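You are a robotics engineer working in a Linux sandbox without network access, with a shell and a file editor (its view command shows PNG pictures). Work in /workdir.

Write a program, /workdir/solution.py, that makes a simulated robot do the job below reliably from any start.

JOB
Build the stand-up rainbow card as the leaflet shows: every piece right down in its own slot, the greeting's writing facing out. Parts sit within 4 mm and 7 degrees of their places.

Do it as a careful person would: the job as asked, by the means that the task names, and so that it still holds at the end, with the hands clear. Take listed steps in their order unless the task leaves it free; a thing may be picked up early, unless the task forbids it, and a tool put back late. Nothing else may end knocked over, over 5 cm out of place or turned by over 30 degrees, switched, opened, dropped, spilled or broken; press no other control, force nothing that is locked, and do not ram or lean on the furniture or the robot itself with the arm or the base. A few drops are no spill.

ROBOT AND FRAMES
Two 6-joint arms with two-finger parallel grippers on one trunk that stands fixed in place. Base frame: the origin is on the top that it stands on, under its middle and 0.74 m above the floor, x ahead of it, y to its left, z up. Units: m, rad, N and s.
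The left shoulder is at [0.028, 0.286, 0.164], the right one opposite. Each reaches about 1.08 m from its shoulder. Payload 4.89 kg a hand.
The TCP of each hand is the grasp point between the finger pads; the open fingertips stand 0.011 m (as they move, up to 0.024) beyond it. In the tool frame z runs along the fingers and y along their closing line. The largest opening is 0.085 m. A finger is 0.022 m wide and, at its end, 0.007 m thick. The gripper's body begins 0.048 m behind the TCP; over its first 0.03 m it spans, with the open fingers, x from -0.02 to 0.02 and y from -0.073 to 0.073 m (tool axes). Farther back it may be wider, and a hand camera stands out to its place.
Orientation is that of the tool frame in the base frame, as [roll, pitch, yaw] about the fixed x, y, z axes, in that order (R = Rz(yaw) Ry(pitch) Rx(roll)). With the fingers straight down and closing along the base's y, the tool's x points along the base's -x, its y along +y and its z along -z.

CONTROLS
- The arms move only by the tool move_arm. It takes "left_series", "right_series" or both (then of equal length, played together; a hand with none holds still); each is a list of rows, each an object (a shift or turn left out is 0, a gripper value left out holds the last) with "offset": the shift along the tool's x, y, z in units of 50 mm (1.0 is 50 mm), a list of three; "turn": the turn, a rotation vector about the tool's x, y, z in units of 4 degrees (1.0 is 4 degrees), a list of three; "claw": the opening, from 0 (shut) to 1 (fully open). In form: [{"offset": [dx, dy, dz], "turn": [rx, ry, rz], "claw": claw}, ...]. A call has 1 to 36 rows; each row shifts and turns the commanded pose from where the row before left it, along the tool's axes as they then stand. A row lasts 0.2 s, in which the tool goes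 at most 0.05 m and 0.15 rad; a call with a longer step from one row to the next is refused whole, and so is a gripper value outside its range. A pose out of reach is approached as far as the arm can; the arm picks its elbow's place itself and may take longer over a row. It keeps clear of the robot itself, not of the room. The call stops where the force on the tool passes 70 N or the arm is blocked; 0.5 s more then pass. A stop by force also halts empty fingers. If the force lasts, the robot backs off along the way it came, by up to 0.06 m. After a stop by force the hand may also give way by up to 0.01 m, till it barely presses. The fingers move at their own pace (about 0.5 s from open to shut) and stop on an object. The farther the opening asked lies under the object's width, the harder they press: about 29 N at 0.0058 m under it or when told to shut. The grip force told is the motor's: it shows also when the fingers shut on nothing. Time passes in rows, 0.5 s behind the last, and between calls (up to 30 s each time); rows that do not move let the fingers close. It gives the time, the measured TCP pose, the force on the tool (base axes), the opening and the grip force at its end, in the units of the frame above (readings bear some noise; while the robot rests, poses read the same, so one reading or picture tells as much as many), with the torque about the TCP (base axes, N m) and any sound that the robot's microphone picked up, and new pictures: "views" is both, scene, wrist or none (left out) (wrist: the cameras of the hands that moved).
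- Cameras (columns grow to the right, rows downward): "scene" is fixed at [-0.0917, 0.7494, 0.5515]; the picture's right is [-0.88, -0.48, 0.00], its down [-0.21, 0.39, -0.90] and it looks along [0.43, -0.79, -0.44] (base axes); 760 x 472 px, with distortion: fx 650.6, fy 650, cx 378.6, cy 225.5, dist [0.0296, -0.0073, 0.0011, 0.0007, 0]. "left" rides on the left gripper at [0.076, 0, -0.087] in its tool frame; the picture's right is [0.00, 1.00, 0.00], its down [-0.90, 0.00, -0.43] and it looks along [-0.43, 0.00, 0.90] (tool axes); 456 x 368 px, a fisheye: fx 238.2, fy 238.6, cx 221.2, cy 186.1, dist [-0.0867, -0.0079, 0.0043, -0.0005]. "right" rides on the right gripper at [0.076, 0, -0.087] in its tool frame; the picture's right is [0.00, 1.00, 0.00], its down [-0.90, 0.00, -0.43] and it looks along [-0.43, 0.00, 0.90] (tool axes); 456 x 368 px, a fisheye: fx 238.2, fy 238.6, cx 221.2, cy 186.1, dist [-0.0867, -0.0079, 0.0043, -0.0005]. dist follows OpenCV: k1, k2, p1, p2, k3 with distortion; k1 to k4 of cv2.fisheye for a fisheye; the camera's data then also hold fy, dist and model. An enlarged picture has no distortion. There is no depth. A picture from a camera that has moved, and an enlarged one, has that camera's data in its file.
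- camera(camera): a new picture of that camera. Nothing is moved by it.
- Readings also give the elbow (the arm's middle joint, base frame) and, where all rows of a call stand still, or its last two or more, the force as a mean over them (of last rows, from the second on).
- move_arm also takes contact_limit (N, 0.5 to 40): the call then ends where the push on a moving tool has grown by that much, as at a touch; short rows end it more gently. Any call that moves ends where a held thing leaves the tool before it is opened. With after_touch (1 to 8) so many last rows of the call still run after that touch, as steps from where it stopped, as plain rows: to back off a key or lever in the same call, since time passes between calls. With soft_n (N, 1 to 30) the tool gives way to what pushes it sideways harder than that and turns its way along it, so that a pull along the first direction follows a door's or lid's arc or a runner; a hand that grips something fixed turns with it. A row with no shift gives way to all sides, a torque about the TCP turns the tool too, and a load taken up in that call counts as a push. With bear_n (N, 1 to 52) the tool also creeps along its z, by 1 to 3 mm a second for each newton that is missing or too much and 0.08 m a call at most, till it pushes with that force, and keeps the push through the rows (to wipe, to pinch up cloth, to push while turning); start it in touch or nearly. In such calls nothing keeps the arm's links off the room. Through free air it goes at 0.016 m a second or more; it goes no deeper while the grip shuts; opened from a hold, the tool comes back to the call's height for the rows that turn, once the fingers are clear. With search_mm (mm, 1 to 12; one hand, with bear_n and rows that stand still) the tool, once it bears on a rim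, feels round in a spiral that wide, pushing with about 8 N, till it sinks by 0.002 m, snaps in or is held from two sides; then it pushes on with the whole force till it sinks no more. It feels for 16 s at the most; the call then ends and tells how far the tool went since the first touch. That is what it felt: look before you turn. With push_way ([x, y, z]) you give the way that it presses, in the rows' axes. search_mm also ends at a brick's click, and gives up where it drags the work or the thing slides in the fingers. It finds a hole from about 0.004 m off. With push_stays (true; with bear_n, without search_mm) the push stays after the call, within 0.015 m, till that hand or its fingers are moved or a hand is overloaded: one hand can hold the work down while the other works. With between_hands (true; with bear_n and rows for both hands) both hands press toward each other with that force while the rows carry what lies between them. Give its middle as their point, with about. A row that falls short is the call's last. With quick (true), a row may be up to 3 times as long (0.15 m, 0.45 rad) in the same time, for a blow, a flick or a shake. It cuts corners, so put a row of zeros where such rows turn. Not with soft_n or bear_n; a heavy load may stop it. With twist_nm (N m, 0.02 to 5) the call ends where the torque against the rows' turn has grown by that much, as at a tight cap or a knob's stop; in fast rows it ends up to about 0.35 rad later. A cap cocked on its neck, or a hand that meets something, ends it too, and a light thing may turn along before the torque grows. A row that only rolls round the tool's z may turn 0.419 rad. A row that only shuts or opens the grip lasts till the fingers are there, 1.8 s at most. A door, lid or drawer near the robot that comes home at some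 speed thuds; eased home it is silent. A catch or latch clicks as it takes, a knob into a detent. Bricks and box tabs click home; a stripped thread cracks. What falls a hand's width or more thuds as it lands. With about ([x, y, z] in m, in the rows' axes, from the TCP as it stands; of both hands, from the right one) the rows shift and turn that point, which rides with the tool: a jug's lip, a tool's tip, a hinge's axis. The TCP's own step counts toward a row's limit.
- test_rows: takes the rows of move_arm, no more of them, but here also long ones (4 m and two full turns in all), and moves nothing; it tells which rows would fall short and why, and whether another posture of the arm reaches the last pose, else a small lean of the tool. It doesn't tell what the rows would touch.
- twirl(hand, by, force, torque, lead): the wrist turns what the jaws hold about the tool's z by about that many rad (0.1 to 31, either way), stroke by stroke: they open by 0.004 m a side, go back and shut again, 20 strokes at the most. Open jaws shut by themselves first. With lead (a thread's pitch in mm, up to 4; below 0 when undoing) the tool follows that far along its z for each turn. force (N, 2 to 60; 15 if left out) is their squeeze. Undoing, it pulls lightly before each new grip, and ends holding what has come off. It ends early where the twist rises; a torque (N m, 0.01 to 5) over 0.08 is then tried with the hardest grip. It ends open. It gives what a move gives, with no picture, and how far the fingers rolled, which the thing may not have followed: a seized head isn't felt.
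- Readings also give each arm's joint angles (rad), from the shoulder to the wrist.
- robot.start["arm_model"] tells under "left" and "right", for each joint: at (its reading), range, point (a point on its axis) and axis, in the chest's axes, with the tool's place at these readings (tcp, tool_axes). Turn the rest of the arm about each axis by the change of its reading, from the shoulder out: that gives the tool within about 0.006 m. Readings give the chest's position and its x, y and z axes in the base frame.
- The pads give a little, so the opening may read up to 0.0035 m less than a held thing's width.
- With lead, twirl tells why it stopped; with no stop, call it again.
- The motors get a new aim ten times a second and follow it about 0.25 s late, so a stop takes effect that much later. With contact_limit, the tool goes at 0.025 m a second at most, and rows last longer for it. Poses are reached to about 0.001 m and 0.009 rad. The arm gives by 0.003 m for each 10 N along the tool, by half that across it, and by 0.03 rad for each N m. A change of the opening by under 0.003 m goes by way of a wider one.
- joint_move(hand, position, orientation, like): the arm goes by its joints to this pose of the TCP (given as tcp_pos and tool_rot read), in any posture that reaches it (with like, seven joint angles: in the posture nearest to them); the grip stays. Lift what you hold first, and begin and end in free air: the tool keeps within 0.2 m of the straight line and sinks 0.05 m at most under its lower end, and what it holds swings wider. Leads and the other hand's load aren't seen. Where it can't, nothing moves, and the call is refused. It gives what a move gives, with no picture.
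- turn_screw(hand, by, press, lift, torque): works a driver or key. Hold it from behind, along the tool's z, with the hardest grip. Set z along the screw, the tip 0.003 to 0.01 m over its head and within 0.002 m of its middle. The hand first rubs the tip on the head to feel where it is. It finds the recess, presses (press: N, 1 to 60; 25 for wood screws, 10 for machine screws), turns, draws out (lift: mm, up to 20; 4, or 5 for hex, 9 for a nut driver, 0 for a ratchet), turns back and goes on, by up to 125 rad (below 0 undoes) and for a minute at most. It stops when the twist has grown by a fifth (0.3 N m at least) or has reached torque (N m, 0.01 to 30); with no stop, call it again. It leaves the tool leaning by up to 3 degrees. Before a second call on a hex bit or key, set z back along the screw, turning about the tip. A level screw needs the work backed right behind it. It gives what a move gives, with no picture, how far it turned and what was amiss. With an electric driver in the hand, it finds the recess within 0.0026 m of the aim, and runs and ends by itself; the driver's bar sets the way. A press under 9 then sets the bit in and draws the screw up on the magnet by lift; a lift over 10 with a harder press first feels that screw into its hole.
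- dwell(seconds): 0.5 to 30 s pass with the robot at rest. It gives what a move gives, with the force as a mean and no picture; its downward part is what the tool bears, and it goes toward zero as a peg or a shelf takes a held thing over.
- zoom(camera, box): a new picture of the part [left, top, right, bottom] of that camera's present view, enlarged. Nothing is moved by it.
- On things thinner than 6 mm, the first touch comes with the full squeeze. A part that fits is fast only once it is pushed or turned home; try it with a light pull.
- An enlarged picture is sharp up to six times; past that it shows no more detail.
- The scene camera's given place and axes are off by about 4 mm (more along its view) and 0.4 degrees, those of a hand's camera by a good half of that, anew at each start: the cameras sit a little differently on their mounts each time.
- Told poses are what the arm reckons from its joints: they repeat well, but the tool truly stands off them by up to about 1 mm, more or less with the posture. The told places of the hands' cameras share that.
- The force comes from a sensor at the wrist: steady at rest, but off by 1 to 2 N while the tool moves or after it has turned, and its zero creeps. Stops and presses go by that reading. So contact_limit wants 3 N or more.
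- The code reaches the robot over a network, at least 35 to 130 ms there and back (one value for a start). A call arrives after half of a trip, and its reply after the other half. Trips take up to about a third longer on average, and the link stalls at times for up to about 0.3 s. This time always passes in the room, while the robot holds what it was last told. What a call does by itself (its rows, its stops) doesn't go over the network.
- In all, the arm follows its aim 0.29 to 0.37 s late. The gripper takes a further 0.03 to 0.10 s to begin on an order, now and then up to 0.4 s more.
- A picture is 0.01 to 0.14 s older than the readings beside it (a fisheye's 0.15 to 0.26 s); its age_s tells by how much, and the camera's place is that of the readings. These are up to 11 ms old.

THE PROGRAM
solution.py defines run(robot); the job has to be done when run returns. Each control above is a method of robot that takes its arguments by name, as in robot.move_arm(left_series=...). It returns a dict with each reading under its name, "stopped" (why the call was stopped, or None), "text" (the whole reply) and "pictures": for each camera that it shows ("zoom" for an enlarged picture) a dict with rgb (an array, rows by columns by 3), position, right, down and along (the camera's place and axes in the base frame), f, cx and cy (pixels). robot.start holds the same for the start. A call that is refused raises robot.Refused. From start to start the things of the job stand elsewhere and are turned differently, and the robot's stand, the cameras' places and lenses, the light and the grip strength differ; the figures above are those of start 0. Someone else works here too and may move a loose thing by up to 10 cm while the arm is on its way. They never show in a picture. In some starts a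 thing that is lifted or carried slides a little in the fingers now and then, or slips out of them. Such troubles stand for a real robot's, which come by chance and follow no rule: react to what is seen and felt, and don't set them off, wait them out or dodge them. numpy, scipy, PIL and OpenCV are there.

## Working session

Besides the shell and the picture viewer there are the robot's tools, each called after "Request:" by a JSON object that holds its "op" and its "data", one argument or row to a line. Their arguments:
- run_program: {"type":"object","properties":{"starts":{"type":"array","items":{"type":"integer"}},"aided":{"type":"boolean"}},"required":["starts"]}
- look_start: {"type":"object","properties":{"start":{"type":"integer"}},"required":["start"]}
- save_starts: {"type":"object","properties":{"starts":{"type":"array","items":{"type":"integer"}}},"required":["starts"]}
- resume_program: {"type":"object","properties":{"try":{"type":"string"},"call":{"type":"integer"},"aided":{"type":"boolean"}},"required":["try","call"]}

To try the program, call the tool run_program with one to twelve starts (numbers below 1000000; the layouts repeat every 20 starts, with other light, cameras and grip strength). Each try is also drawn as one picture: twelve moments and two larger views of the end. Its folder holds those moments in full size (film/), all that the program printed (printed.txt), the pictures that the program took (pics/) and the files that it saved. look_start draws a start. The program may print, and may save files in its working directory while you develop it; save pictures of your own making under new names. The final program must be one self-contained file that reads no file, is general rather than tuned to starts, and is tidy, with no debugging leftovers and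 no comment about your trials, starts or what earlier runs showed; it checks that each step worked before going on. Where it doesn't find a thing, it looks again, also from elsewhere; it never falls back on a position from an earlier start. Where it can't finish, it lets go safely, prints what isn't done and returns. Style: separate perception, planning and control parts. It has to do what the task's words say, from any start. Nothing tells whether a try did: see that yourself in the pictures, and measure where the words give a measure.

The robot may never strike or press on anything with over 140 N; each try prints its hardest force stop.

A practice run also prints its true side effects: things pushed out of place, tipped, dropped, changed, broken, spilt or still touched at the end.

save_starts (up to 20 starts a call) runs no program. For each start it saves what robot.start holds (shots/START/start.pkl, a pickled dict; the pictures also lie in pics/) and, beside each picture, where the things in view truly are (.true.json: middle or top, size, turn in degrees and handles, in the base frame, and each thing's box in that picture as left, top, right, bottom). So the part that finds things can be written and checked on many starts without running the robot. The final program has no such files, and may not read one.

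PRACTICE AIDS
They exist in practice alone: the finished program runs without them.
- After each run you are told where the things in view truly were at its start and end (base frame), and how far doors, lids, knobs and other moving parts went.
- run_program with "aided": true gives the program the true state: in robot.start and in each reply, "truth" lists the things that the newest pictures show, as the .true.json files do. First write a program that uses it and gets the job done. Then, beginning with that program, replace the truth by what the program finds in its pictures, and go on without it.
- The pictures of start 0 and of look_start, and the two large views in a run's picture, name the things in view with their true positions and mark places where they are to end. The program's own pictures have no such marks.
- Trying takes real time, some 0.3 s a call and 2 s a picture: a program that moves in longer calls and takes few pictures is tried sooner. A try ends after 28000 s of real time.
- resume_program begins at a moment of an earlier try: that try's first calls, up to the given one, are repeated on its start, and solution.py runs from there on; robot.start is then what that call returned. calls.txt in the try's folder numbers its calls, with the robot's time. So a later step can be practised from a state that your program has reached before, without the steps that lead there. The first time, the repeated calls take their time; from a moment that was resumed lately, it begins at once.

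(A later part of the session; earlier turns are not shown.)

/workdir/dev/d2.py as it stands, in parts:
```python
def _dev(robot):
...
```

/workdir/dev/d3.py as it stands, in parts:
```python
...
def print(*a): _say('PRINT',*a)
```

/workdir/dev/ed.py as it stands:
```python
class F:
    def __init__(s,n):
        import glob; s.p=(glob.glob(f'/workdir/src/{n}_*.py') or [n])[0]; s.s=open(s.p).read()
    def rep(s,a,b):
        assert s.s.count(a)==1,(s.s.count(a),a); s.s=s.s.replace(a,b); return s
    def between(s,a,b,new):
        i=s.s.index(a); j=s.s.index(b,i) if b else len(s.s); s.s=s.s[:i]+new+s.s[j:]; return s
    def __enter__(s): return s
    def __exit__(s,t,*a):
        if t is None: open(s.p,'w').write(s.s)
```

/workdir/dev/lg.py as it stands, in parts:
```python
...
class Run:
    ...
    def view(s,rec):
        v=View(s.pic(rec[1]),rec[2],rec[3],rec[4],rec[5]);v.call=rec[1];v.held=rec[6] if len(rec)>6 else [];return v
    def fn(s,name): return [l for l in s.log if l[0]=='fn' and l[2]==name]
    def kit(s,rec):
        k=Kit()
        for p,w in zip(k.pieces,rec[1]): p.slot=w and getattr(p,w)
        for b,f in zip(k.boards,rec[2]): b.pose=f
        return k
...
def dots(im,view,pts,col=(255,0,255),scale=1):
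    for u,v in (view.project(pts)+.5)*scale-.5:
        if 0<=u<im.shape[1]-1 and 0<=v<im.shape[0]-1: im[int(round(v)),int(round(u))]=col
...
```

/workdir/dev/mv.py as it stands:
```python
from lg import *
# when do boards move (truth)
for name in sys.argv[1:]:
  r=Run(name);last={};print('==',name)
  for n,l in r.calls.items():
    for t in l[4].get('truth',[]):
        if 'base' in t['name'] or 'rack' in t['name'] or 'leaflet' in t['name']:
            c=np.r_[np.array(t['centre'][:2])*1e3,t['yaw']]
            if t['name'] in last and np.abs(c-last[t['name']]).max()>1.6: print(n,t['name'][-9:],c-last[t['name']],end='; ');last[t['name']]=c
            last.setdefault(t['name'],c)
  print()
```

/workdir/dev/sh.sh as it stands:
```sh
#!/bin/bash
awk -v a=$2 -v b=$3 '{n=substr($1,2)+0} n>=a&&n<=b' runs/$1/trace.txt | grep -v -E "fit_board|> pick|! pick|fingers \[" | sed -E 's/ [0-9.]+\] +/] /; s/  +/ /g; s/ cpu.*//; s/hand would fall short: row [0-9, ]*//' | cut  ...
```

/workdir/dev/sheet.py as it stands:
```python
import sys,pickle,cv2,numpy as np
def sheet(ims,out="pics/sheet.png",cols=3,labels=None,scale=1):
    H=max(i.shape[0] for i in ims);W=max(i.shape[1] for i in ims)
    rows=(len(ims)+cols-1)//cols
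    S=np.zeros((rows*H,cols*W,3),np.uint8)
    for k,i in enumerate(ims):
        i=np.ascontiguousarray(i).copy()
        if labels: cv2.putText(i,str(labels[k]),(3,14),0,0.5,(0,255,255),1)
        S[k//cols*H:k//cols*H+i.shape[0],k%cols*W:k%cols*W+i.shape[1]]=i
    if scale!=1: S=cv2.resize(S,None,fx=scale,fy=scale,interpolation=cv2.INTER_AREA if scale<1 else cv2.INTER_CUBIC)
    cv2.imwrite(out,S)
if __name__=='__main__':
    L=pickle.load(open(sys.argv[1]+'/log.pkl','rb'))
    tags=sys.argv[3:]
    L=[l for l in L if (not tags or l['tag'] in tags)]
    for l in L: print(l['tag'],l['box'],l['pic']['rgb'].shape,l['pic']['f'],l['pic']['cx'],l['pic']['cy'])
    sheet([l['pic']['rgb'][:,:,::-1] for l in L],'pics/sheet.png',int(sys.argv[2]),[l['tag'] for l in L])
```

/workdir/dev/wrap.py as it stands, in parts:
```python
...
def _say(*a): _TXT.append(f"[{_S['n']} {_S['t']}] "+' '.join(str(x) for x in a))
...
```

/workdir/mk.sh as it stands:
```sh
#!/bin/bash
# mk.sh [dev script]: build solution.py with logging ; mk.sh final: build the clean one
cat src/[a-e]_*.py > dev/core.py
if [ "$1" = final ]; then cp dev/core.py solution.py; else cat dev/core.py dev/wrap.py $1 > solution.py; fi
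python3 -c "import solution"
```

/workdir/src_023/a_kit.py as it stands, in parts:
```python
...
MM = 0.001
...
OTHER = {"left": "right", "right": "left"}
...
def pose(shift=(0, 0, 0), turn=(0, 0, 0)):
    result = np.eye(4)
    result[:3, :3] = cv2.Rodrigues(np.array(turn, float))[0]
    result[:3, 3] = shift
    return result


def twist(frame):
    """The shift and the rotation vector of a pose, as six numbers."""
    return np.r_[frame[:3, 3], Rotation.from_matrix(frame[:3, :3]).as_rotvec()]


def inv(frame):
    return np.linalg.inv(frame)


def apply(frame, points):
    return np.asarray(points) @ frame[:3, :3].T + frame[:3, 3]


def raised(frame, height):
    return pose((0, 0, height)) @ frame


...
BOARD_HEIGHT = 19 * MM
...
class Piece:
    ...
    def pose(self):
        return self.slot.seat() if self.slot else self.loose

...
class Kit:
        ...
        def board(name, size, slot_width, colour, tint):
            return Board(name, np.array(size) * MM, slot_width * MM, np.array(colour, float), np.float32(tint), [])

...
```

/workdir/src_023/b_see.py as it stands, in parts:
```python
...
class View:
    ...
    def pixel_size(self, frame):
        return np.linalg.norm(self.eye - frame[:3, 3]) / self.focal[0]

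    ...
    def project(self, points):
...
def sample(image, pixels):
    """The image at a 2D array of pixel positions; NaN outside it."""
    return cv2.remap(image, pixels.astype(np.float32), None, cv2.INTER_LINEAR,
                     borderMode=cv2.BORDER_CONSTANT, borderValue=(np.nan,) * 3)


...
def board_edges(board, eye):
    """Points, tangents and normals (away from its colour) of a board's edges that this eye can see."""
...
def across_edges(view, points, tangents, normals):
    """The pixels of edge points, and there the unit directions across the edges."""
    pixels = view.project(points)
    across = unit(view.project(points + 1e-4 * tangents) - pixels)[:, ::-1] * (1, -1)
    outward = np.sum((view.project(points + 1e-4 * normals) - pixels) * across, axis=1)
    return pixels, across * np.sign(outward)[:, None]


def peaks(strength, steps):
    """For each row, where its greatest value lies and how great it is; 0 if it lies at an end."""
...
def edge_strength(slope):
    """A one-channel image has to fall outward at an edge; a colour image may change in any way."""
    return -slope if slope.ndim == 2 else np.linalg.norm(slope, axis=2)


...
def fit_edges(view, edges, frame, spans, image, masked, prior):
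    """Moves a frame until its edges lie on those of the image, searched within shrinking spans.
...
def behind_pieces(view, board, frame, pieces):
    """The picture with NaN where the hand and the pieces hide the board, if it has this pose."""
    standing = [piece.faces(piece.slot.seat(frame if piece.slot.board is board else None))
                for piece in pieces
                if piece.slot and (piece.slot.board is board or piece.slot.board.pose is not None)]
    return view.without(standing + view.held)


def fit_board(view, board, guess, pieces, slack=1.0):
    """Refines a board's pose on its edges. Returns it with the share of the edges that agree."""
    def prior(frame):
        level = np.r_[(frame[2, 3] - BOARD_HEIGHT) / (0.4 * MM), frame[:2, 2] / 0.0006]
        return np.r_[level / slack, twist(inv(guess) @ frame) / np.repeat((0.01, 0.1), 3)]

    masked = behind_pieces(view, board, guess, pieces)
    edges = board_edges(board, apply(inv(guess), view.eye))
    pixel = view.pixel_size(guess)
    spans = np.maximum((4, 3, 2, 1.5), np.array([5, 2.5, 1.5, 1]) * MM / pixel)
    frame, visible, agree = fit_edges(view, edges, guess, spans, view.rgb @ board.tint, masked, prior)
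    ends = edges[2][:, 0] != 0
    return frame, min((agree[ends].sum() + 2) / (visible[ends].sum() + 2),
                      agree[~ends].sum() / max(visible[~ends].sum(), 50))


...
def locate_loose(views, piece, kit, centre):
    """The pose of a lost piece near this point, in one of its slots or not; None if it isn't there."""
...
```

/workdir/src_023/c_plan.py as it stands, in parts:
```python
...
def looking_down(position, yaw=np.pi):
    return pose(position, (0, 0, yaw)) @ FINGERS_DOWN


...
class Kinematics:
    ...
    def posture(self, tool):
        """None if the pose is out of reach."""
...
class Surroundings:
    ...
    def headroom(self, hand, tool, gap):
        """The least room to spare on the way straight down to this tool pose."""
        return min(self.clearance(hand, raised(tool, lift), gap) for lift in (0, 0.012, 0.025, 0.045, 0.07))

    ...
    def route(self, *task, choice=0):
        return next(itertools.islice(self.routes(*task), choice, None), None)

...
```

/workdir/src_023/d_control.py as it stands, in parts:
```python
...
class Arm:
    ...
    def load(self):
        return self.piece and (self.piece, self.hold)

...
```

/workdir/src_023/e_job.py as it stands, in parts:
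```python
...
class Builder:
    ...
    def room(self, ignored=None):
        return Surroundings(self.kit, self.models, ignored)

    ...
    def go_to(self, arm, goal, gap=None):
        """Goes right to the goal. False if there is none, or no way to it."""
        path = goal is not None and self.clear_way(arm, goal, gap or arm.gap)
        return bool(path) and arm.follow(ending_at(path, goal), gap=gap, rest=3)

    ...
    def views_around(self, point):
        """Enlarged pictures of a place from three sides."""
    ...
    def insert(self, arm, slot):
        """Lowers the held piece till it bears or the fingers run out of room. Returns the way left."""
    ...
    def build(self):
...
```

View /workdir/pics/sheet.png

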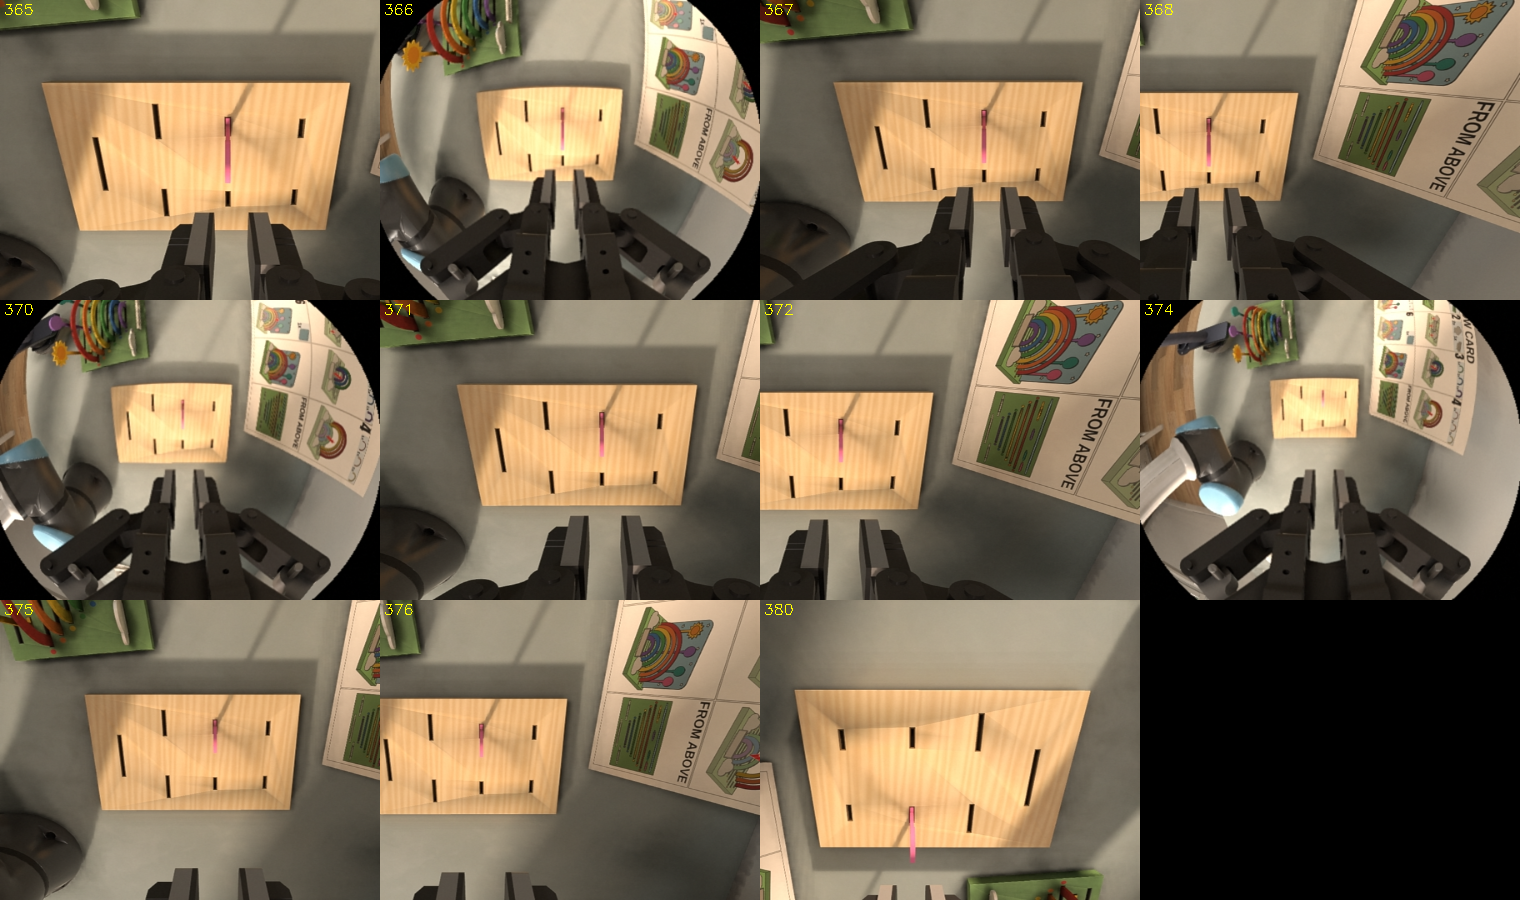

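```bash
cd /workdir && python3 - <<'E'
import sys; sys.path.insert(0,'/workdir/dev')
from lg import *
for d in sorted(glob.glob('runs/01[89]_*')+glob.glob('runs/02[03]*')):
    name=d.split('/')[1].replace('_start',':');r=Run(name)
    F=r.fn('fit_board');best={}
    for l in F: best[l[1]]=max(best.get(l[1],0),l[5][1])
    s=np.sort(list(best.values()));print(name,s[:4],(s<.8).sum(),end='; ')
r=Run('23:32');ims=[]
for l in [l for l in r.fn('fit_board') if l[1] in(365,380)][1::4]:
    v=r.view(l[3][0]);k=r.kit(l[3][3]);b=k.boards[2];f=l[5][0]
    edges=board_edges(b,apply(inv(f),v.eye));masked=behind_pieces(v,b,f,k.pieces)
    fr,vis,ag=fit_edges(v,edges,f,[max(1.5,MM/v.pixel_size(f))],v.rgb@b.tint,masked,lambda q:twist(inv(f)@q)*1e5)
    im=cv2.cvtColor(np.clip(v.rgb@b.tint*2,0,255).astype(np.uint8),cv2.COLOR_GRAY2BGR);im=cv2.resize(im,None,fx=1.5,fy=1.5)
    P=apply(f,edges[0]);dots(im,v,P[ag],(0,255,0),1.5)
    for u in (v.project(P[vis&~ag])+.5)*1.5-.5: cv2.circle(im,tuple(u.round().astype(int).tolist()),1,(0,0,255),-1)
    ims.append(im);print(v.rgb.shape,v.pixel_size(f),l[3][0][3])
sheet(ims,cols=2)
E
```

```text
018:10 [0.63 0.72 0.74 0.77] 7; 018:11 [0.84 0.84 0.85 0.85] 0; 018:12 [0.78 0.79 0.79 0.81] 3; 018:13 [0.79 0.83 0.85 0.85] 1; 018:14 [0.8  0.83 0.83 0.84] 0; 018:15 [0.76 0.88 0.89 0.9 ] 1; 018:4 [0.67 0.84 0.84 0.87] 1; 018:5 [0.82 0.83 0.86 0.87] 0; 018:7 [0.1  0.7  0.73 0.79] 5; 018:8 [0.32 0.77 0.78 0.78] 4; 019:1 [0.8  0.81 0.83 0.83] 0; 019:15 [0.44 0.71 0.77 0.82] 3; 019:16 [0.64 0.65 0.68 0.72] 7; 019:17 [0.1  0.1  0.1  0.88] 3; 019:18 [0.78 0.81 0.81 0.82] 1; 019:19 [0.84 0.84 0.85 0.87] 0; 019:3 [0.74 0.77 0.78 0.78] 4; 019:5 [0.09 0.82 0.82 0.9 ] 1; 019:8 [0.33 0.7  0.78 0.78] 4; 019:9 [0.2  0.22 0.39 0.8 ] 3; 020:15 [0.   0.   0.   0.44] 8; 020:17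 [0.82 0.87 0.87 0.87] 0; 020:20 [0.8  0.87 0.88 0.88] 1; 020:22 [0.81 0.83 0.83 0.84] 0; 020:25 [0.85 0.87 0.88 0.88] 0; 020:26 [0.82 0.82 0.84 0.85] 0; 020:35 [0.   0.   0.   0.39] 9; 020:9 [0.8  0.83 0.84 0.84] 0; 023:21 [0.8  0.83 0.84 0.86] 1; 023:23 [0.82 0.84 0.85 0.85] 0; 023:24 [0.84 0.87 0.87 0.87] 0; 023:28 [0.74 0.75 0.77 0.77] 7; 023:29 [0.79 0.83 0.83 0.87] 1; 023:30 [0.79 0.8  0.83 0.85] 1; 023:32 [0.25 0.28 0.29 0.54] 15; 023:36 [0.64 0.77 0.82 0.84] 2; 023:38 [0.79 0.85 0.85 0.87] 1; 023:55 [0.67 0.71 0.72 0.77] 6; (456, 456, 3) 0.0007188550822355182 [1.1  1.03 0.88]
(456, 456, 3) 0.0007992928807629547 [1.1  1.03 0.88]
```

View /workdir/pics/sheet.png

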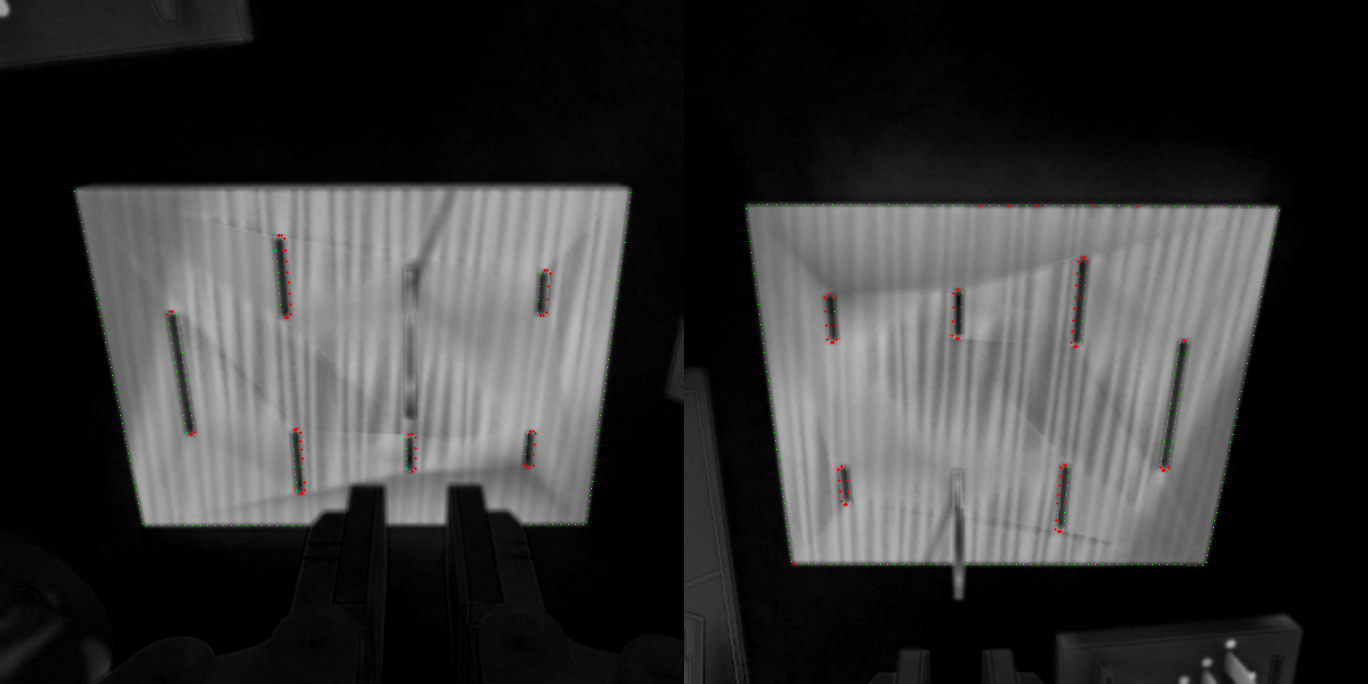

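```bash
cd /workdir && cat > dev/sup.py <<'E'
from lg import *
g=np.random.default_rng(int(sys.argv[1]));T=[];W=[]
def measures(v,b,f,k):
    edges=board_edges(b,apply(inv(f),v.eye));masked=behind_pieces(v,b,f,k.pieces);image=v.rgb@b.tint
    points,tangents,normals=edges;ends=edges[2][:,0]!=0;out=[]
    for span,fac in((max(1.5,MM/v.pixel_size(f)),.6),(max(1.5,MM/v.pixel_size(f)),.85),(max(2,1.5*MM/v.pixel_size(f)),.6),(max(2,1.5*MM/v.pixel_size(f)),.8)):
        turn=f[:3,:3].T
        pixels,across=across_edges(v,apply(f,points),tangents@turn,normals@turn)
        steps=np.arange(-span-1.5,span+1.6,.5);lines=pixels[:,None]+steps[:,None]*across[:,None]
        slope=ndimage.gaussian_filter1d(sample(image,lines),2.0,axis=1,order=1,mode='nearest')
        offset,strength=peaks(edge_strength(slope)[:,2:-2],steps[2:-2])
        visible=np.isfinite(sample(masked[...,0],lines)[:,np.abs(steps)<2.1]).all(axis=1)
        agree=visible&(strength>.7)&(np.abs(offset)<fac*span)
        out.append(min((agree[ends].sum()+2)/(visible[ends].sum()+2),agree[~ends].sum()/max(visible[~ends].sum(),50)))
    return out
for d in sorted(glob.glob('runs/01[89]_*')+glob.glob('runs/02[03]*'))[int(sys.argv[1])::2]:
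    name=d.split('/')[1].replace('_start',':');r=Run(name)
    best={}
    for l in r.fn('fit_board'):
        if l[5][1]>best.get(l[1],(0,))[0] and l[3][-1]==1.0: best[l[1]]=(l[5][1],l)
    L=sorted(best.values(),key=lambda x:x[0])
    for s,l in [x for x in L[:6] if x[0]<.8]+[L[i] for i in g.choice(len(L),5)]:
        v=r.view(l[3][0]);k=r.kit(l[3][3]);b=[b for b in k.boards if b.name==l[3][1][1]][0];f=l[5][0]
        T.append((name,l[1],b.name,measures(v,b,f,k)))
        for _ in range(8):
            q=f@pose(np.r_[g.normal(0,g.choice([.008,.03]),2)*(g.random(2)>.25),0],(0,0,g.normal(0,.05)*(g.random()>.5)))
            for _ in range(2): q,_s=fit_board(v,b,q,k.pieces)
            e=twist(inv(f)@q)
            if np.abs(e[:2]).max()>1.5e-3 or abs(e[5])>.02: W.append((name,l[1],b.name,measures(v,b,q,k),e*1e3))
pickle.dump((T,W),open(f'/tmp/sup{sys.argv[1]}.pkl','wb'))
E
export OMP_NUM_THREADS=1; python3 dev/sup.py 0 & python3 dev/sup.py 1; wait; python3 - <<'E'
import pickle,numpy as np
np.set_printoptions(precision=2,suppress=True,linewidth=200)
A=[pickle.load(open(f'/tmp/sup{i}.pkl','rb')) for i in (0,1)];T=A[0][0]+A[1][0];W=A[0][1]+A[1][1]
t=np.array([x[3] for x in T]);w=np.array([x[3] for x in W]);print(len(t),len(w))
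print(np.sort(t,0)[:24].T);print(np.sort(w,0)[::-1][:24].T)
for x in sorted(T,key=lambda x:x[3][3])[:8]: print(x[:3],np.array(x[3]))
for x in sorted(W,key=lambda x:-x[3][3])[:8]: print(x[:3],np.array(x[3]),x[4])
E
```

```text
Traceback (most recent call last):
  File "/workdir/dev/sup.py", line 22, in <module>
    for s,l in [x for x in L[:6] if x[0]<.8]+[L[i] for i in g.choice(len(L),5)]:
                                                            ~~~~~~~~^^^^^^^^^^
  File "numpy/random/_generator.pyx", line 864, in numpy.random._generator.Generator.choice
ValueError: a must be a positive integer unless no samples are taken
Traceback (most recent call last):
  File "<stdin>", line 3, in <module>
FileNotFoundError: [Errno 2] No such file or directory: '/tmp/sup1.pkl'
```

```bash
cd /workdir && sed -i 's/    for s,l in \[x for x in L\[:6\]/    if not L: continue\n    for s,l in [x for x in L[:6]/' dev/sup.py; export OMP_NUM_THREADS=1; python3 dev/sup.py 1; cat > dev/sup2.py <<'E'
import pickle,numpy as np
np.set_printoptions(precision=2,suppress=True,linewidth=200)
A=[pickle.load(open(f'/tmp/sup{i}.pkl','rb')) for i in (0,1)];T=A[0][0]+A[1][0];W=A[0][1]+A[1][1]
t=np.array([x[3] for x in T]);w=np.array([x[3] for x in W]);print(len(t),len(w))
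print(np.sort(t,0)[:24].T);print(np.sort(w,0)[::-1][:24].T)
for x in sorted(T,key=lambda x:x[3][3])[:8]: print(x[:3],np.array(x[3]))
for x in sorted(W,key=lambda x:-x[3][3])[:8]: print(x[:3],np.array(x[3]),x[4])
E
python3 dev/sup2.py
```

```text
237 1233
[[0.25 0.27 0.29 0.52 0.61 0.63 0.63 0.63 0.64 0.65 0.66 0.66 0.68 0.7  0.7  0.7  0.7  0.71 0.72 0.72 0.72 0.72 0.73 0.73]
 [0.28 0.33 0.33 0.63 0.67 0.68 0.73 0.73 0.75 0.77 0.78 0.78 0.79 0.79 0.81 0.82 0.83 0.83 0.84 0.84 0.85 0.85 0.86 0.86]
 [0.26 0.31 0.31 0.63 0.64 0.65 0.67 0.73 0.74 0.74 0.75 0.77 0.77 0.77 0.77 0.78 0.79 0.79 0.79 0.8  0.81 0.81 0.81 0.81]
 [0.31 0.33 0.33 0.64 0.67 0.79 0.8  0.81 0.81 0.81 0.82 0.82 0.83 0.84 0.86 0.86 0.86 0.87 0.87 0.88 0.88 0.89 0.89 0.89]]
[[0.77 0.77 0.76 0.72 0.68 0.67 0.65 0.63 0.63 0.63 0.62 0.62 0.62 0.61 0.6  0.6  0.6  0.59 0.57 0.55 0.51 0.5  0.49 0.49]
 [0.79 0.79 0.78 0.72 0.7  0.69 0.68 0.67 0.66 0.64 0.63 0.62 0.62 0.62 0.62 0.61 0.61 0.61 0.6  0.59 0.57 0.57 0.56 0.55]
 [0.78 0.78 0.76 0.72 0.69 0.69 0.66 0.66 0.65 0.63 0.63 0.62 0.62 0.62 0.61 0.61 0.6  0.6  0.59 0.59 0.57 0.55 0.55 0.54]
 [0.8  0.8  0.78 0.73 0.71 0.7  0.69 0.69 0.66 0.64 0.63 0.63 0.62 0.62 0.62 0.62 0.62 0.61 0.6  0.6  0.59 0.59 0.59 0.58]]
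('023:32', 376, 'narrow rack') [0.25 0.28 0.26 0.31]
('023:32', 368, 'narrow rack') [0.29 0.33 0.31 0.33]
('023:32', 372, 'narrow rack') [0.27 0.33 0.31 0.33]
('023:36', 367, 'card base') [0.63 0.63 0.64 0.64]
('018:4', 387, 'card base') [0.66 0.67 0.67 0.67]
('019:16', 364, 'narrow rack') [0.65 0.79 0.79 0.79]
('023:32', 343, 'narrow rack') [0.63 0.68 0.65 0.8 ]
('018:7', 305, 'card base') [0.73 0.73 0.81 0.81]
('019:18', 197, 'wide rack') [0.77 0.79 0.78 0.8 ] [ -0.02 -67.99  -0.04   0.04  -0.1    0.44]
('019:18', 197, 'wide rack') [0.77 0.79 0.78 0.8 ] [ -0.01 -67.99  -0.03   0.04  -0.1    0.44]
('023:24', 130, 'narrow rack') [0.76 0.78 0.76 0.78] [-7.76  0.04 -0.02  0.02 -0.1  -1.65]
('023:29', 369, 'wide rack') [0.72 0.72 0.72 0.73] [ 0.02 33.98 -0.04 -0.04  0.37  0.1 ]
('019:18', 197, 'wide rack') [0.68 0.7  0.69 0.71] [ -0.02 -33.99  -0.    -0.02  -0.18   0.48]
('018:10', 144, 'wide rack') [0.63 0.68 0.66 0.7 ] [-0.11 33.81  0.69  0.05  0.06 -0.1 ]
('020:17', 147, 'wide rack') [0.67 0.69 0.69 0.69] [ 0.03 34.1  -0.09 -0.08  0.19 -0.01]
('023:28', 155, 'wide rack') [0.6  0.67 0.65 0.69] [-0.01 33.89  0.01 -0.24 -0.24  0.9 ]
```

```bash
cd /workdir && cat > /tmp/e.py <<'E'
import sys; sys.path.insert(0,'/workdir/dev')
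from ed import F
with F('b') as f:
    f.rep("def fit_edges(view, edges, frame, spans, image, masked, prior):","def fit_edges(view, edges, frame, spans, image, masked, prior, tolerance=0.6):")
    f.rep("    Returns the frame, and which of the edge points are visible and which agree with it.","    Returns the frame, which edge points are visible, and which agree within that share of the last span.")
    f.rep("< 0.6 * span","< tolerance * span")
    f.rep("spans, view.rgb @ board.tint, masked, prior)","spans, view.rgb @ board.tint, masked, prior, 0.85)")
with F('c') as f:
    f.rep("self.bend_range[1] - 0.03","self.bend_range[1] - 0.1")
E
python3 /tmp/e.py; ./mk.sh; dev/sh.sh 023_start55 432 468 120 | grep -v "move " ; cat dev/lo.py; cat dev/tr.py; python3 dev/tr.py 23:55@451 | grep -i sky;  python3 dev/lo.py 23:55@451
```

```text
[436] > find_fallen sky panel
[442] colour_patches sky panel ->
[442] colour_patches sky panel ->
[451] overlap sky panel -> 0.8668
[451] locate_loose sky panel -> [ 440.76 474.57 20.09 466.46 486.86 1504.09]
[451] ! choose_grip Trouble('no hand can take it there')
[451] > find_fallen sky panel
[457] colour_patches sky panel ->
[457] colour_patches sky panel ->
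[466] overlap sky panel -> 0.8678
[466] overlap sky panel -> 0.8217
[466] locate_loose sky panel -> [ 441.53 460.13 4.07 0.5 0.31 -1568.17]
[467] choose_grip sky panel -> (Grip(left x21 side-1.0 lean-0 w3), True)

from lg import *
def case(r,n):
    l=[l for l in r.fn('fit_loose')+r.fn('locate_loose') if l[1]>=n][0];a=l[3];kit=r.kit(a[2]);p=[p for p in kit.pieces if p.name==a[1][1]][0];p.last_known=a[1][2]
    return l[1],[r.view(v) for v in a[0]],p,kit,a[3],(l[5] if isinstance(l[5],tuple) else (l[5],0))
def true_of(r,n,p):
    key=p.name.split()[0] if not 'cloud' in p.name else 'cloud'
    for k in range(n,0,-1):
        c=[t for t in r.calls[k][4].get('truth',[]) if key in t['name'] and p.name.split()[-1] in t['name']]
        if c and (key!='cloud' or len(c)==2 or c[0]['tilt']>5): return max(c,key=lambda t:t['tilt'])
if __name__=='__main__':
    ims=[];R={}
    for a in sys.argv[1:]:
        name,n=a.split('@');r=R.get(name) or R.setdefault(name,Run(name));n,views,p,kit,c,(fr,sc)=case(r,int(n));t=true_of(r,n,p)
        maps=[colour_map(v,p,kit) for v in views]
        if os.environ.get('REFIT') or fr is None: fr=fit_loose(views,maps,p,c)
        sc=overlap(views,maps,p,fr)
        print(a,n,p.name,c,round(sc,2),{k:v for k,v in t.items() if k not in('name','box','size')})
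        for v in views:
            im=bgr(v,1,1.3);dots(im,v,apply(fr,p.rim(3e-3)[0]),(255,255,0));ims.append(im)
        m=colour_map(views[0],p,kit);ims.append(np.dstack([m*255]*3).astype(np.uint8))
    sheet(ims,cols=4,scale=.7)
from plan_test import *
from lg import Run
import re
for a in sys.argv[1:]:
    name,n=a.split('@');r=Run(name);n=int(n);b=Builder(R(int(name.split(':')[1])%20))
    l=r.calls[n];h='left' if 'left_series' in l[3] else 'right'
    last=[c for k,c in r.calls.items() if c[2]=='move_arm' and k<n][-1][4]
    for arm in b.arms.values(): arm._read(last)
    print(a,l[4]['text'][:330]);T=b.arms[h].tool;bad=list(map(int,re.search(r'row ([\d, ]+) \(',l[4]['text'])[1].split(',')))
    o=b.models[OTHER[h]].posture(b.arms[OTHER[h]].tool);print(' other',twist(b.arms[OTHER[h]].tool)[:3])
    for i,row in enumerate(l[3][h+'_series'],1):
        T=T@pose(np.array(row['offset'])*.05,np.array(row['turn'])*4*DEG);p=b.models[h].posture(T)
        if i in(bad[0]-1,bad[0],bad[-1],bad[-1]+1): print(' ',i,T[:3,3],T[:3,2],p and (round(p.roll,2),round(sphere_clearance(p.spheres(),o.spheres()),3),round(sphere_clearance(p.spheres(),o.upper[:5]),3)))
23:55@451 451 sky panel [0.26 0.52 0.02] 0.87 {'centre': [0.44, 0.46, 0.09], 'yaw': -90.0, 'tilt': 1, 'foot_top_z': [0.004, 0.176]}Traceback (most recent call last):
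  File "/workdir/dev/tr.py", line 9, in <module>
    print(a,l[4]['text'][:330]);T=b.arms[h].tool;bad=list(map(int,re.search(r'row ([\d, ]+) \(',l[4]['text'])[1].split(',')))
                                                                  ~~~~~~~~~~~~~~~~~~~~~~~~~~~~~~~~~~~~~~~~~~~^^^
TypeError: 'NoneType' object is not subscriptable
```

View /workdir/pics/sheet.png

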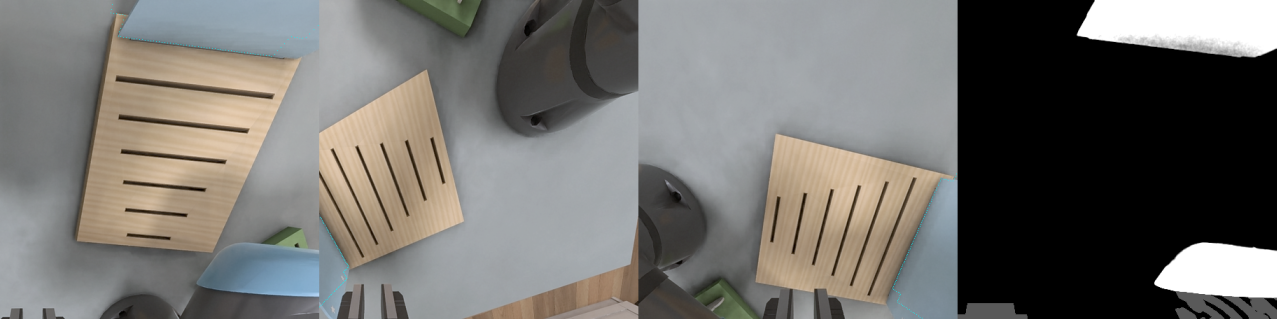

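```bash
cd /workdir && cat > /tmp/e.py <<'E'
import sys; sys.path.insert(0,'/workdir/dev')
from ed import F
with F('e') as f:
    f.rep('''    def find_fallen(self, piece):''','''    def examine(self, piece, point):
        """The pose of a lost piece near this point, from views centred on it; None if it isn't there."""
        for _ in range(3):
            views = self.views_around(point)
            frame = locate_loose(views, piece, self.kit, point) if len(views) > 1 else None
            if frame is None:
                break
            middle = np.r_[apply(frame, piece.points)[:, :2].mean(axis=0), BOARD_HEIGHT]
            if np.linalg.norm(middle - point) < 0.08:
                return frame
            point = middle
        return None

    def find_fallen(self, piece):''')
    f.rep('''                views = self.views_around(point)
                frame = locate_loose(views, piece, self.kit, point) if len(views) > 1 else None
                if frame is not None:
                    return piece''','''                frame = self.examine(piece, point)
                if frame is not None:
                    return piece''')
    f.rep('''            heading = np.arctan2(arm.aim[1, 0], arm.aim[0, 0]) + yaw
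            if not self.go_to(arm, looking_down(apply(banner.pose, (0, side * 0.1, 0.13)), heading)):
                continue
''','''            heading = np.arctan2(arm.aim[1, 0], arm.aim[0, 0]) + yaw
            spot = looking_down(apply(banner.pose, (0, side * 0.1, height)), heading)
            if self.room().headroom(hand, spot, arm.gap) < 8 * MM or not self.go_to(arm, spot):
                continue
''')
    f.rep('''        banner = self.kit.banner
        for side, hand, yaw in itertools.product((-1, 1), (self.last_hand, OTHER[self.last_hand]), (0, np.pi)):
''','''        banner, hands = self.kit.banner, (self.last_hand, OTHER[self.last_hand])
        for side, height, hand, yaw in itertools.product((-1, 1), (0.13, 0.21), hands, (0, np.pi)):
''')
E
python3 /tmp/e.py; ./mk.sh; grep -h "ink_share" runs/02[03]*/trace.txt | awk '{print $5}' | tr '\n' ' '; python3 dev/mv.py 23:55 23:38 23:21 23:32; dev/sh.sh 023_start23 192 232 140 | grep -v "colour_p" | head -60
```

```text
0.0000 0.2843 0.2795 0.2661 0.2355 0.2637 0.0000 0.2771 0.2488 0.2525 0.2475 0.2691 0.2539 0.3117 0.2635 0.2573 0.2584 0.0000 == 23:55
171 card base [-2.  1.  0.]; 275 card base [-1.  2.  1.]; 309 card base [-2.  1.  1.]; 482 card base [-1. -2. -1.]; 
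== 23:38
242 card base [ 0. -2. -1.]; 270 card base [ 0. -2. -1.]; 
== 23:21
238 card base [ 2. -1. -1.]; 270 card base [ 0. -2.  1.]; 
== 23:32
248 card base [ 2. -1.  1.]; 278 card base [2. 1. 0.]; 
[193] move r 14 [221.4 331.5 227.7] F [-0.51, -0.21, 0.88] gap 0.0124 0.1 
[195] move r 9 [221.8 331.9 110.3] F [-0.4, 0.26, 0.27] gap 0.0124 0.0 
[197] move r 8 4 [222.4 331.8 82.2] F [0.52, -0.55, -0.51] gap 0.0124 0.0 
[198] move r 3 [222.4 331.8 82.2] F [0.63, -0.61, -0.43] gap 0.0027 27.4 
[199] move r 7 8 [222.2 331.7 106.9] F [0.0, -1.1, 0.0] gap 0.0027 27.1 
[199] pick blue arch -> right
[199] > place right card base
[201] move r 28 [219.1 43.7 281.5] F [-1.7, -4.4, 8.6] gap 0.0 24.0 stopped in row 26 (right hand): the held thing left the tool; the comman
[201] ! place Trouble('it slipped out of the fingers')
[201] > find_fallen blue arch
[203] move r 14 [ 399.2 -222.2 418.5] F [-0.7, -3.24, 5.18] gap 0.0119 0.0 
[205] move l 33 [399.8 217.6 419.9] F [-0.89, -4.95, 3.92] gap 0.0119 0.0 
[209] move l 14 [339.8 11.6 248.9] F [-1.25, -8.31, 7.28] gap 0.0119 0.1 
[212] move l 20 [162. -74.7 249.3] F [-0.76, -2.14, 2.08] gap 0.0119 0.1 
[215] move l 20 [176.4 122.6 249. ] F [-0.1, 1.15, -0.83] gap 0.0119 0.0 
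[216] overlap blue arch -> 0.8396
[216] locate_loose blue arch -> [213.63 52.66 19.15 574.87 268.31 861.71]
[217] choose_grip blue arch -> (Grip(left x0 side-1.0 lean-0 w3), True)
[219] move l 36 [263. 10.3 111.5] F [-0.7, -6.6, 6.2] gap 0.0167 0.1 
[220] move l 3 [263.2 10.4 111.5] F [-0.81, -6.48, 6.23] gap 0.0167 0.0 
[221] move l 8 4 [250.2 21.1 87.8] F [-0.4, 0.1, 0.2] gap 0.0167 0.0 
[222] move l 7 4 [247.4 23.1 82.8] F [0.26, -0.57, -0.12] gap 0.0167 0.1 
[223] move l 3 [247.5 23.1 83.1] F [0.39, -0.24, 0.84] gap 0.0027 27.3 
[224] move l 7 8 [247.7 23.2 108.5] F [-0.5, 0.6, -0.4] gap 0.0027 27.0 
[224] pick blue arch -> left
[224] > place left card base
[226] move l 15 [214.3 17.3 282.5] F [-0.11, -1.73, 0.93] gap 0.0027 27.4 
[227] edge_on [-0. -0.17 0. -1.01 0. 0.73]
[228] move l 11 [213.7 18.2 119.7] F [-0.78, -1.53, 1.25] gap 0.0027 27.1 
[230] move l 10 3.5 [214.9 18. 99.5] F [-0.74, 0.6, -0.14] gap 0.0027 26.8 
[231] move l 8 3.5 [215.7 18.7 99.3] F [1.39, -0.91, 0.19] gap 0.0027 27.1 
[231] align -> True
[232] move l 5 4 [215.6 18.5 96.5] F [0.07, -0.18, 0.06] gap 0.0027 27.1 
```

```bash
cd /workdir && cat dev/d1.py dev/d2.py | head -70; grep -l "> find_again" runs/*/trace.txt | tr '\n' ' '
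```

```text
def _dev(robot):
    b=Builder(robot)
    T={t['name']:t for t in robot.start['truth']}
    for arm in b.arms.values():
        arm.glide(raised(arm.aim, 0.42 - arm.aim[2, 3]), gap=PICK_GAP, rest=0)
    for arm in b.arms.values():
        m=b.models[arm.hand]
        arm.follow(m.sweep(arm.aim,looking_down((.4,m.side*.22,.42))),rest=3)
        v=arm.look_wide();arm.white=table_white(v)
        T.update({t['name']:t for t in _LOG[-1][4]['truth']})
    def P(n,dy=0): t=T[n];return pose(t['centre'][:2]+[.019],(0,0,t['yaw']*DEG))@pose((0,dy,0))
    for bd,p in zip(b.kit.boards,[P('slotted card base'),P('yellow rainbow arch'),P('greeting banner',.084)]): bd.pose=p
    for arm in b.arms.values(): b.calibrate(arm)
    s0=b.sight
    def sight(arm,board):
        if board is b.kit.base: return s0(arm,board)
        v=arm.look();locate_board(v,board,b.kit.pieces);return v,0
    b.sight=sight
    for piece in b.kit.pieces:
        grip=b.choose_grip(piece);b.pick(piece,grip);b.place(b.arms[grip.hand],piece.goal)
    for h,bd in zip(HANDS,b.kit.boards[1:]):
        a=b.arms[h]
        for z,yaw in((.25,0),(.25,np.pi),(.15,np.pi/2)):
            spot=looking_down(bd.pose[:3,3]+(0.02,0,z),yaw)
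            b.travel(a,spot);a.glide(spot);sight(a,bd)

def _dev(robot):
    robot.start['pictures']={'left':dict(f=238,cx=228,cy=184)}
    a=Arm(robot,'left');k=Kit();p=k.pieces[8]
    k.boards[1].pose=pose((.3463,.3578,.0186),(0,0,-1.675));seat=p.home.seat()
    side,lean=-1,-40*DEG
    up=np.array([side*np.sin(lean),0,np.cos(lean)])
    on=looking_down(np.array([.084,0,.042])+FINGERTIP*up,np.pi)@pose(turn=(0,-lean,0))
    def at(lift,y=0,rot=0): return seat@pose((0,y*MM,lift*MM),(0,rot*DEG,0))@on
    a.glide(raised(a.aim,.08),gap=.012)
    a.glide(at(170))
    a.glide(at(60),rest=3);a.look()
    a.glide(at(0),step=4*MM,limit=4)
    a.set_gap(0);a.look();a.look_wide()
    for l in(6,12,25): a.glide(at(l),step=3*MM,limit=15)
    a.look()
    a.glide(at(25,-15,-3),step=5*MM,limit=15)
    for l in(21,19,18,17,16,15): a.glide(at(l,-15,-3),step=3*MM);_say(_LOG[-1][4]['left_ft_torque'])
    a.glide(at(40),step=5*MM,limit=15);a.look()
    robot.camera(camera='scene')
runs/015_start0/trace.txt runs/015_start2/trace.txt runs/018_start7/trace.txt runs/018_start8/trace.txt runs/019_start17/trace.txt runs/019_start5/trace.txt runs/019_start8/trace.txt runs/019_start9/trace.txt runs/021_start2/trace.txt runs/023_start32/trace.txt 
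```

```bash
cd /workdir && for d in 015_start0 015_start2 018_start7 018_start8 019_start17 019_start5 019_start8 019_start9; do echo -n "$d: "; grep "> find_again" runs/$d/trace.txt | head -4 | tr '\n' ' '; echo; done; python3 dev/mv.py 18:7 18:8 19:17 19:5 19:8 19:9 | cut -c1-200; tail -30 runs/015_start0/solution.py | grep -n "_dev" ; grep -c "_dev(robot)" runs/019_start9/solution.py
```

```text
015_start0: [276 492.0] > find_again  right narrow rack 1.0000 [284 498.9] > find_again  right narrow rack 1.0000 [309 535.5] > find_again  right narrow rack 1.0000 [317 542.5] > find_again  right narrow rack 1.0000 
015_start2: [20 30.1] > find_again  left card base [26 44.7] > find_again  right card base [355 637.1] > find_again  left card base 1.0000 
018_start7: [21 31.4] > find_again  left card base 
018_start8: [21 33.2] > find_again  left card base 
019_start17: [14 19.7] > find_again  left card base [23 33.4] > find_again  left card base [32 46.8] > find_again  left card base 
019_start5: [29 51.1] > find_again  right card base 
019_start8: [18 29.6] > find_again  left card base 
019_start9: [29 48.0] > find_again  right card base [34 54.9] > find_again  right card base [43 65.0] > find_again  right card base 
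== 18:7
178 card base [-1. -4.  0.]; 203 card base [-2. -3.  0.]; 228 card base [-1. -2.  0.]; 252 card base [ 0. -2.  0.]; 277 card base [-1. -2. -1.]; 
== 18:8
165 card base [-1.  3.  0.]; 190 card base [-2.  3.  0.]; 213 card base [0. 3. 0.]; 
== 19:17

== 19:5
183 card base [ 3. -3.  0.]; 288 card base [ 3. -3.  0.]; 
== 19:8
156 card base [-1.  3.  0.]; 
== 19:9

25:        (globals().get('_dev') or _run)(_Robot(robot))
0
```

```bash
cd /workdir && cat > dev/d4.py <<'E'

def _dev(robot):
    """Practice: now and then the believed place of a board is falsified; some pieces must change hands."""
    b=Builder(robot);g=np.random.default_rng(int(abs(robot.start['left_tcp_pos'][0])*1e4))
    come=b.come_to;count=[0]
    def come_to(arm,board,goal,*a,**k):
        count[0]+=1
        if count[0]%3==1:
            true=board.pose
            for _ in range(20):
                d,t=g.uniform(.01,.1),g.uniform(0,7)
                board.pose=true@pose((d*np.cos(t),d*np.sin(t),0),(0,0,g.uniform(-.5,.5)*(g.random()<.5)))
                room=b.room(k.get('ignored'))
                if room.route(arm.hand,arm.aim,goal(),arm.gap,arm.load) and b.models[arm.hand].posture(raised(goal(),-.04)) and goal()[0,3]>.12:
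                    _say('SHIFT',board.name,twist(inv(true)@board.pose)*1e3);break
                board.pose=true
            try: return come(arm,board,goal,*a,**k)
            finally: _say('AFTER',twist(inv(true)@board.pose)*1e3)
        return come(arm,board,goal,*a,**k)
    b.come_to=come_to
    global direct_grips
    dg=direct_grips;forced={'red arch',*[b.kit.pieces[i].name for i in g.choice(14,3)]}
    def direct_grips(piece,*a):
        if piece.name in forced: forced.discard(piece.name);return []
        return dg(piece,*a)
    b.build()
E
./mk.sh dev/d4.py
```

```text
(no output)
```

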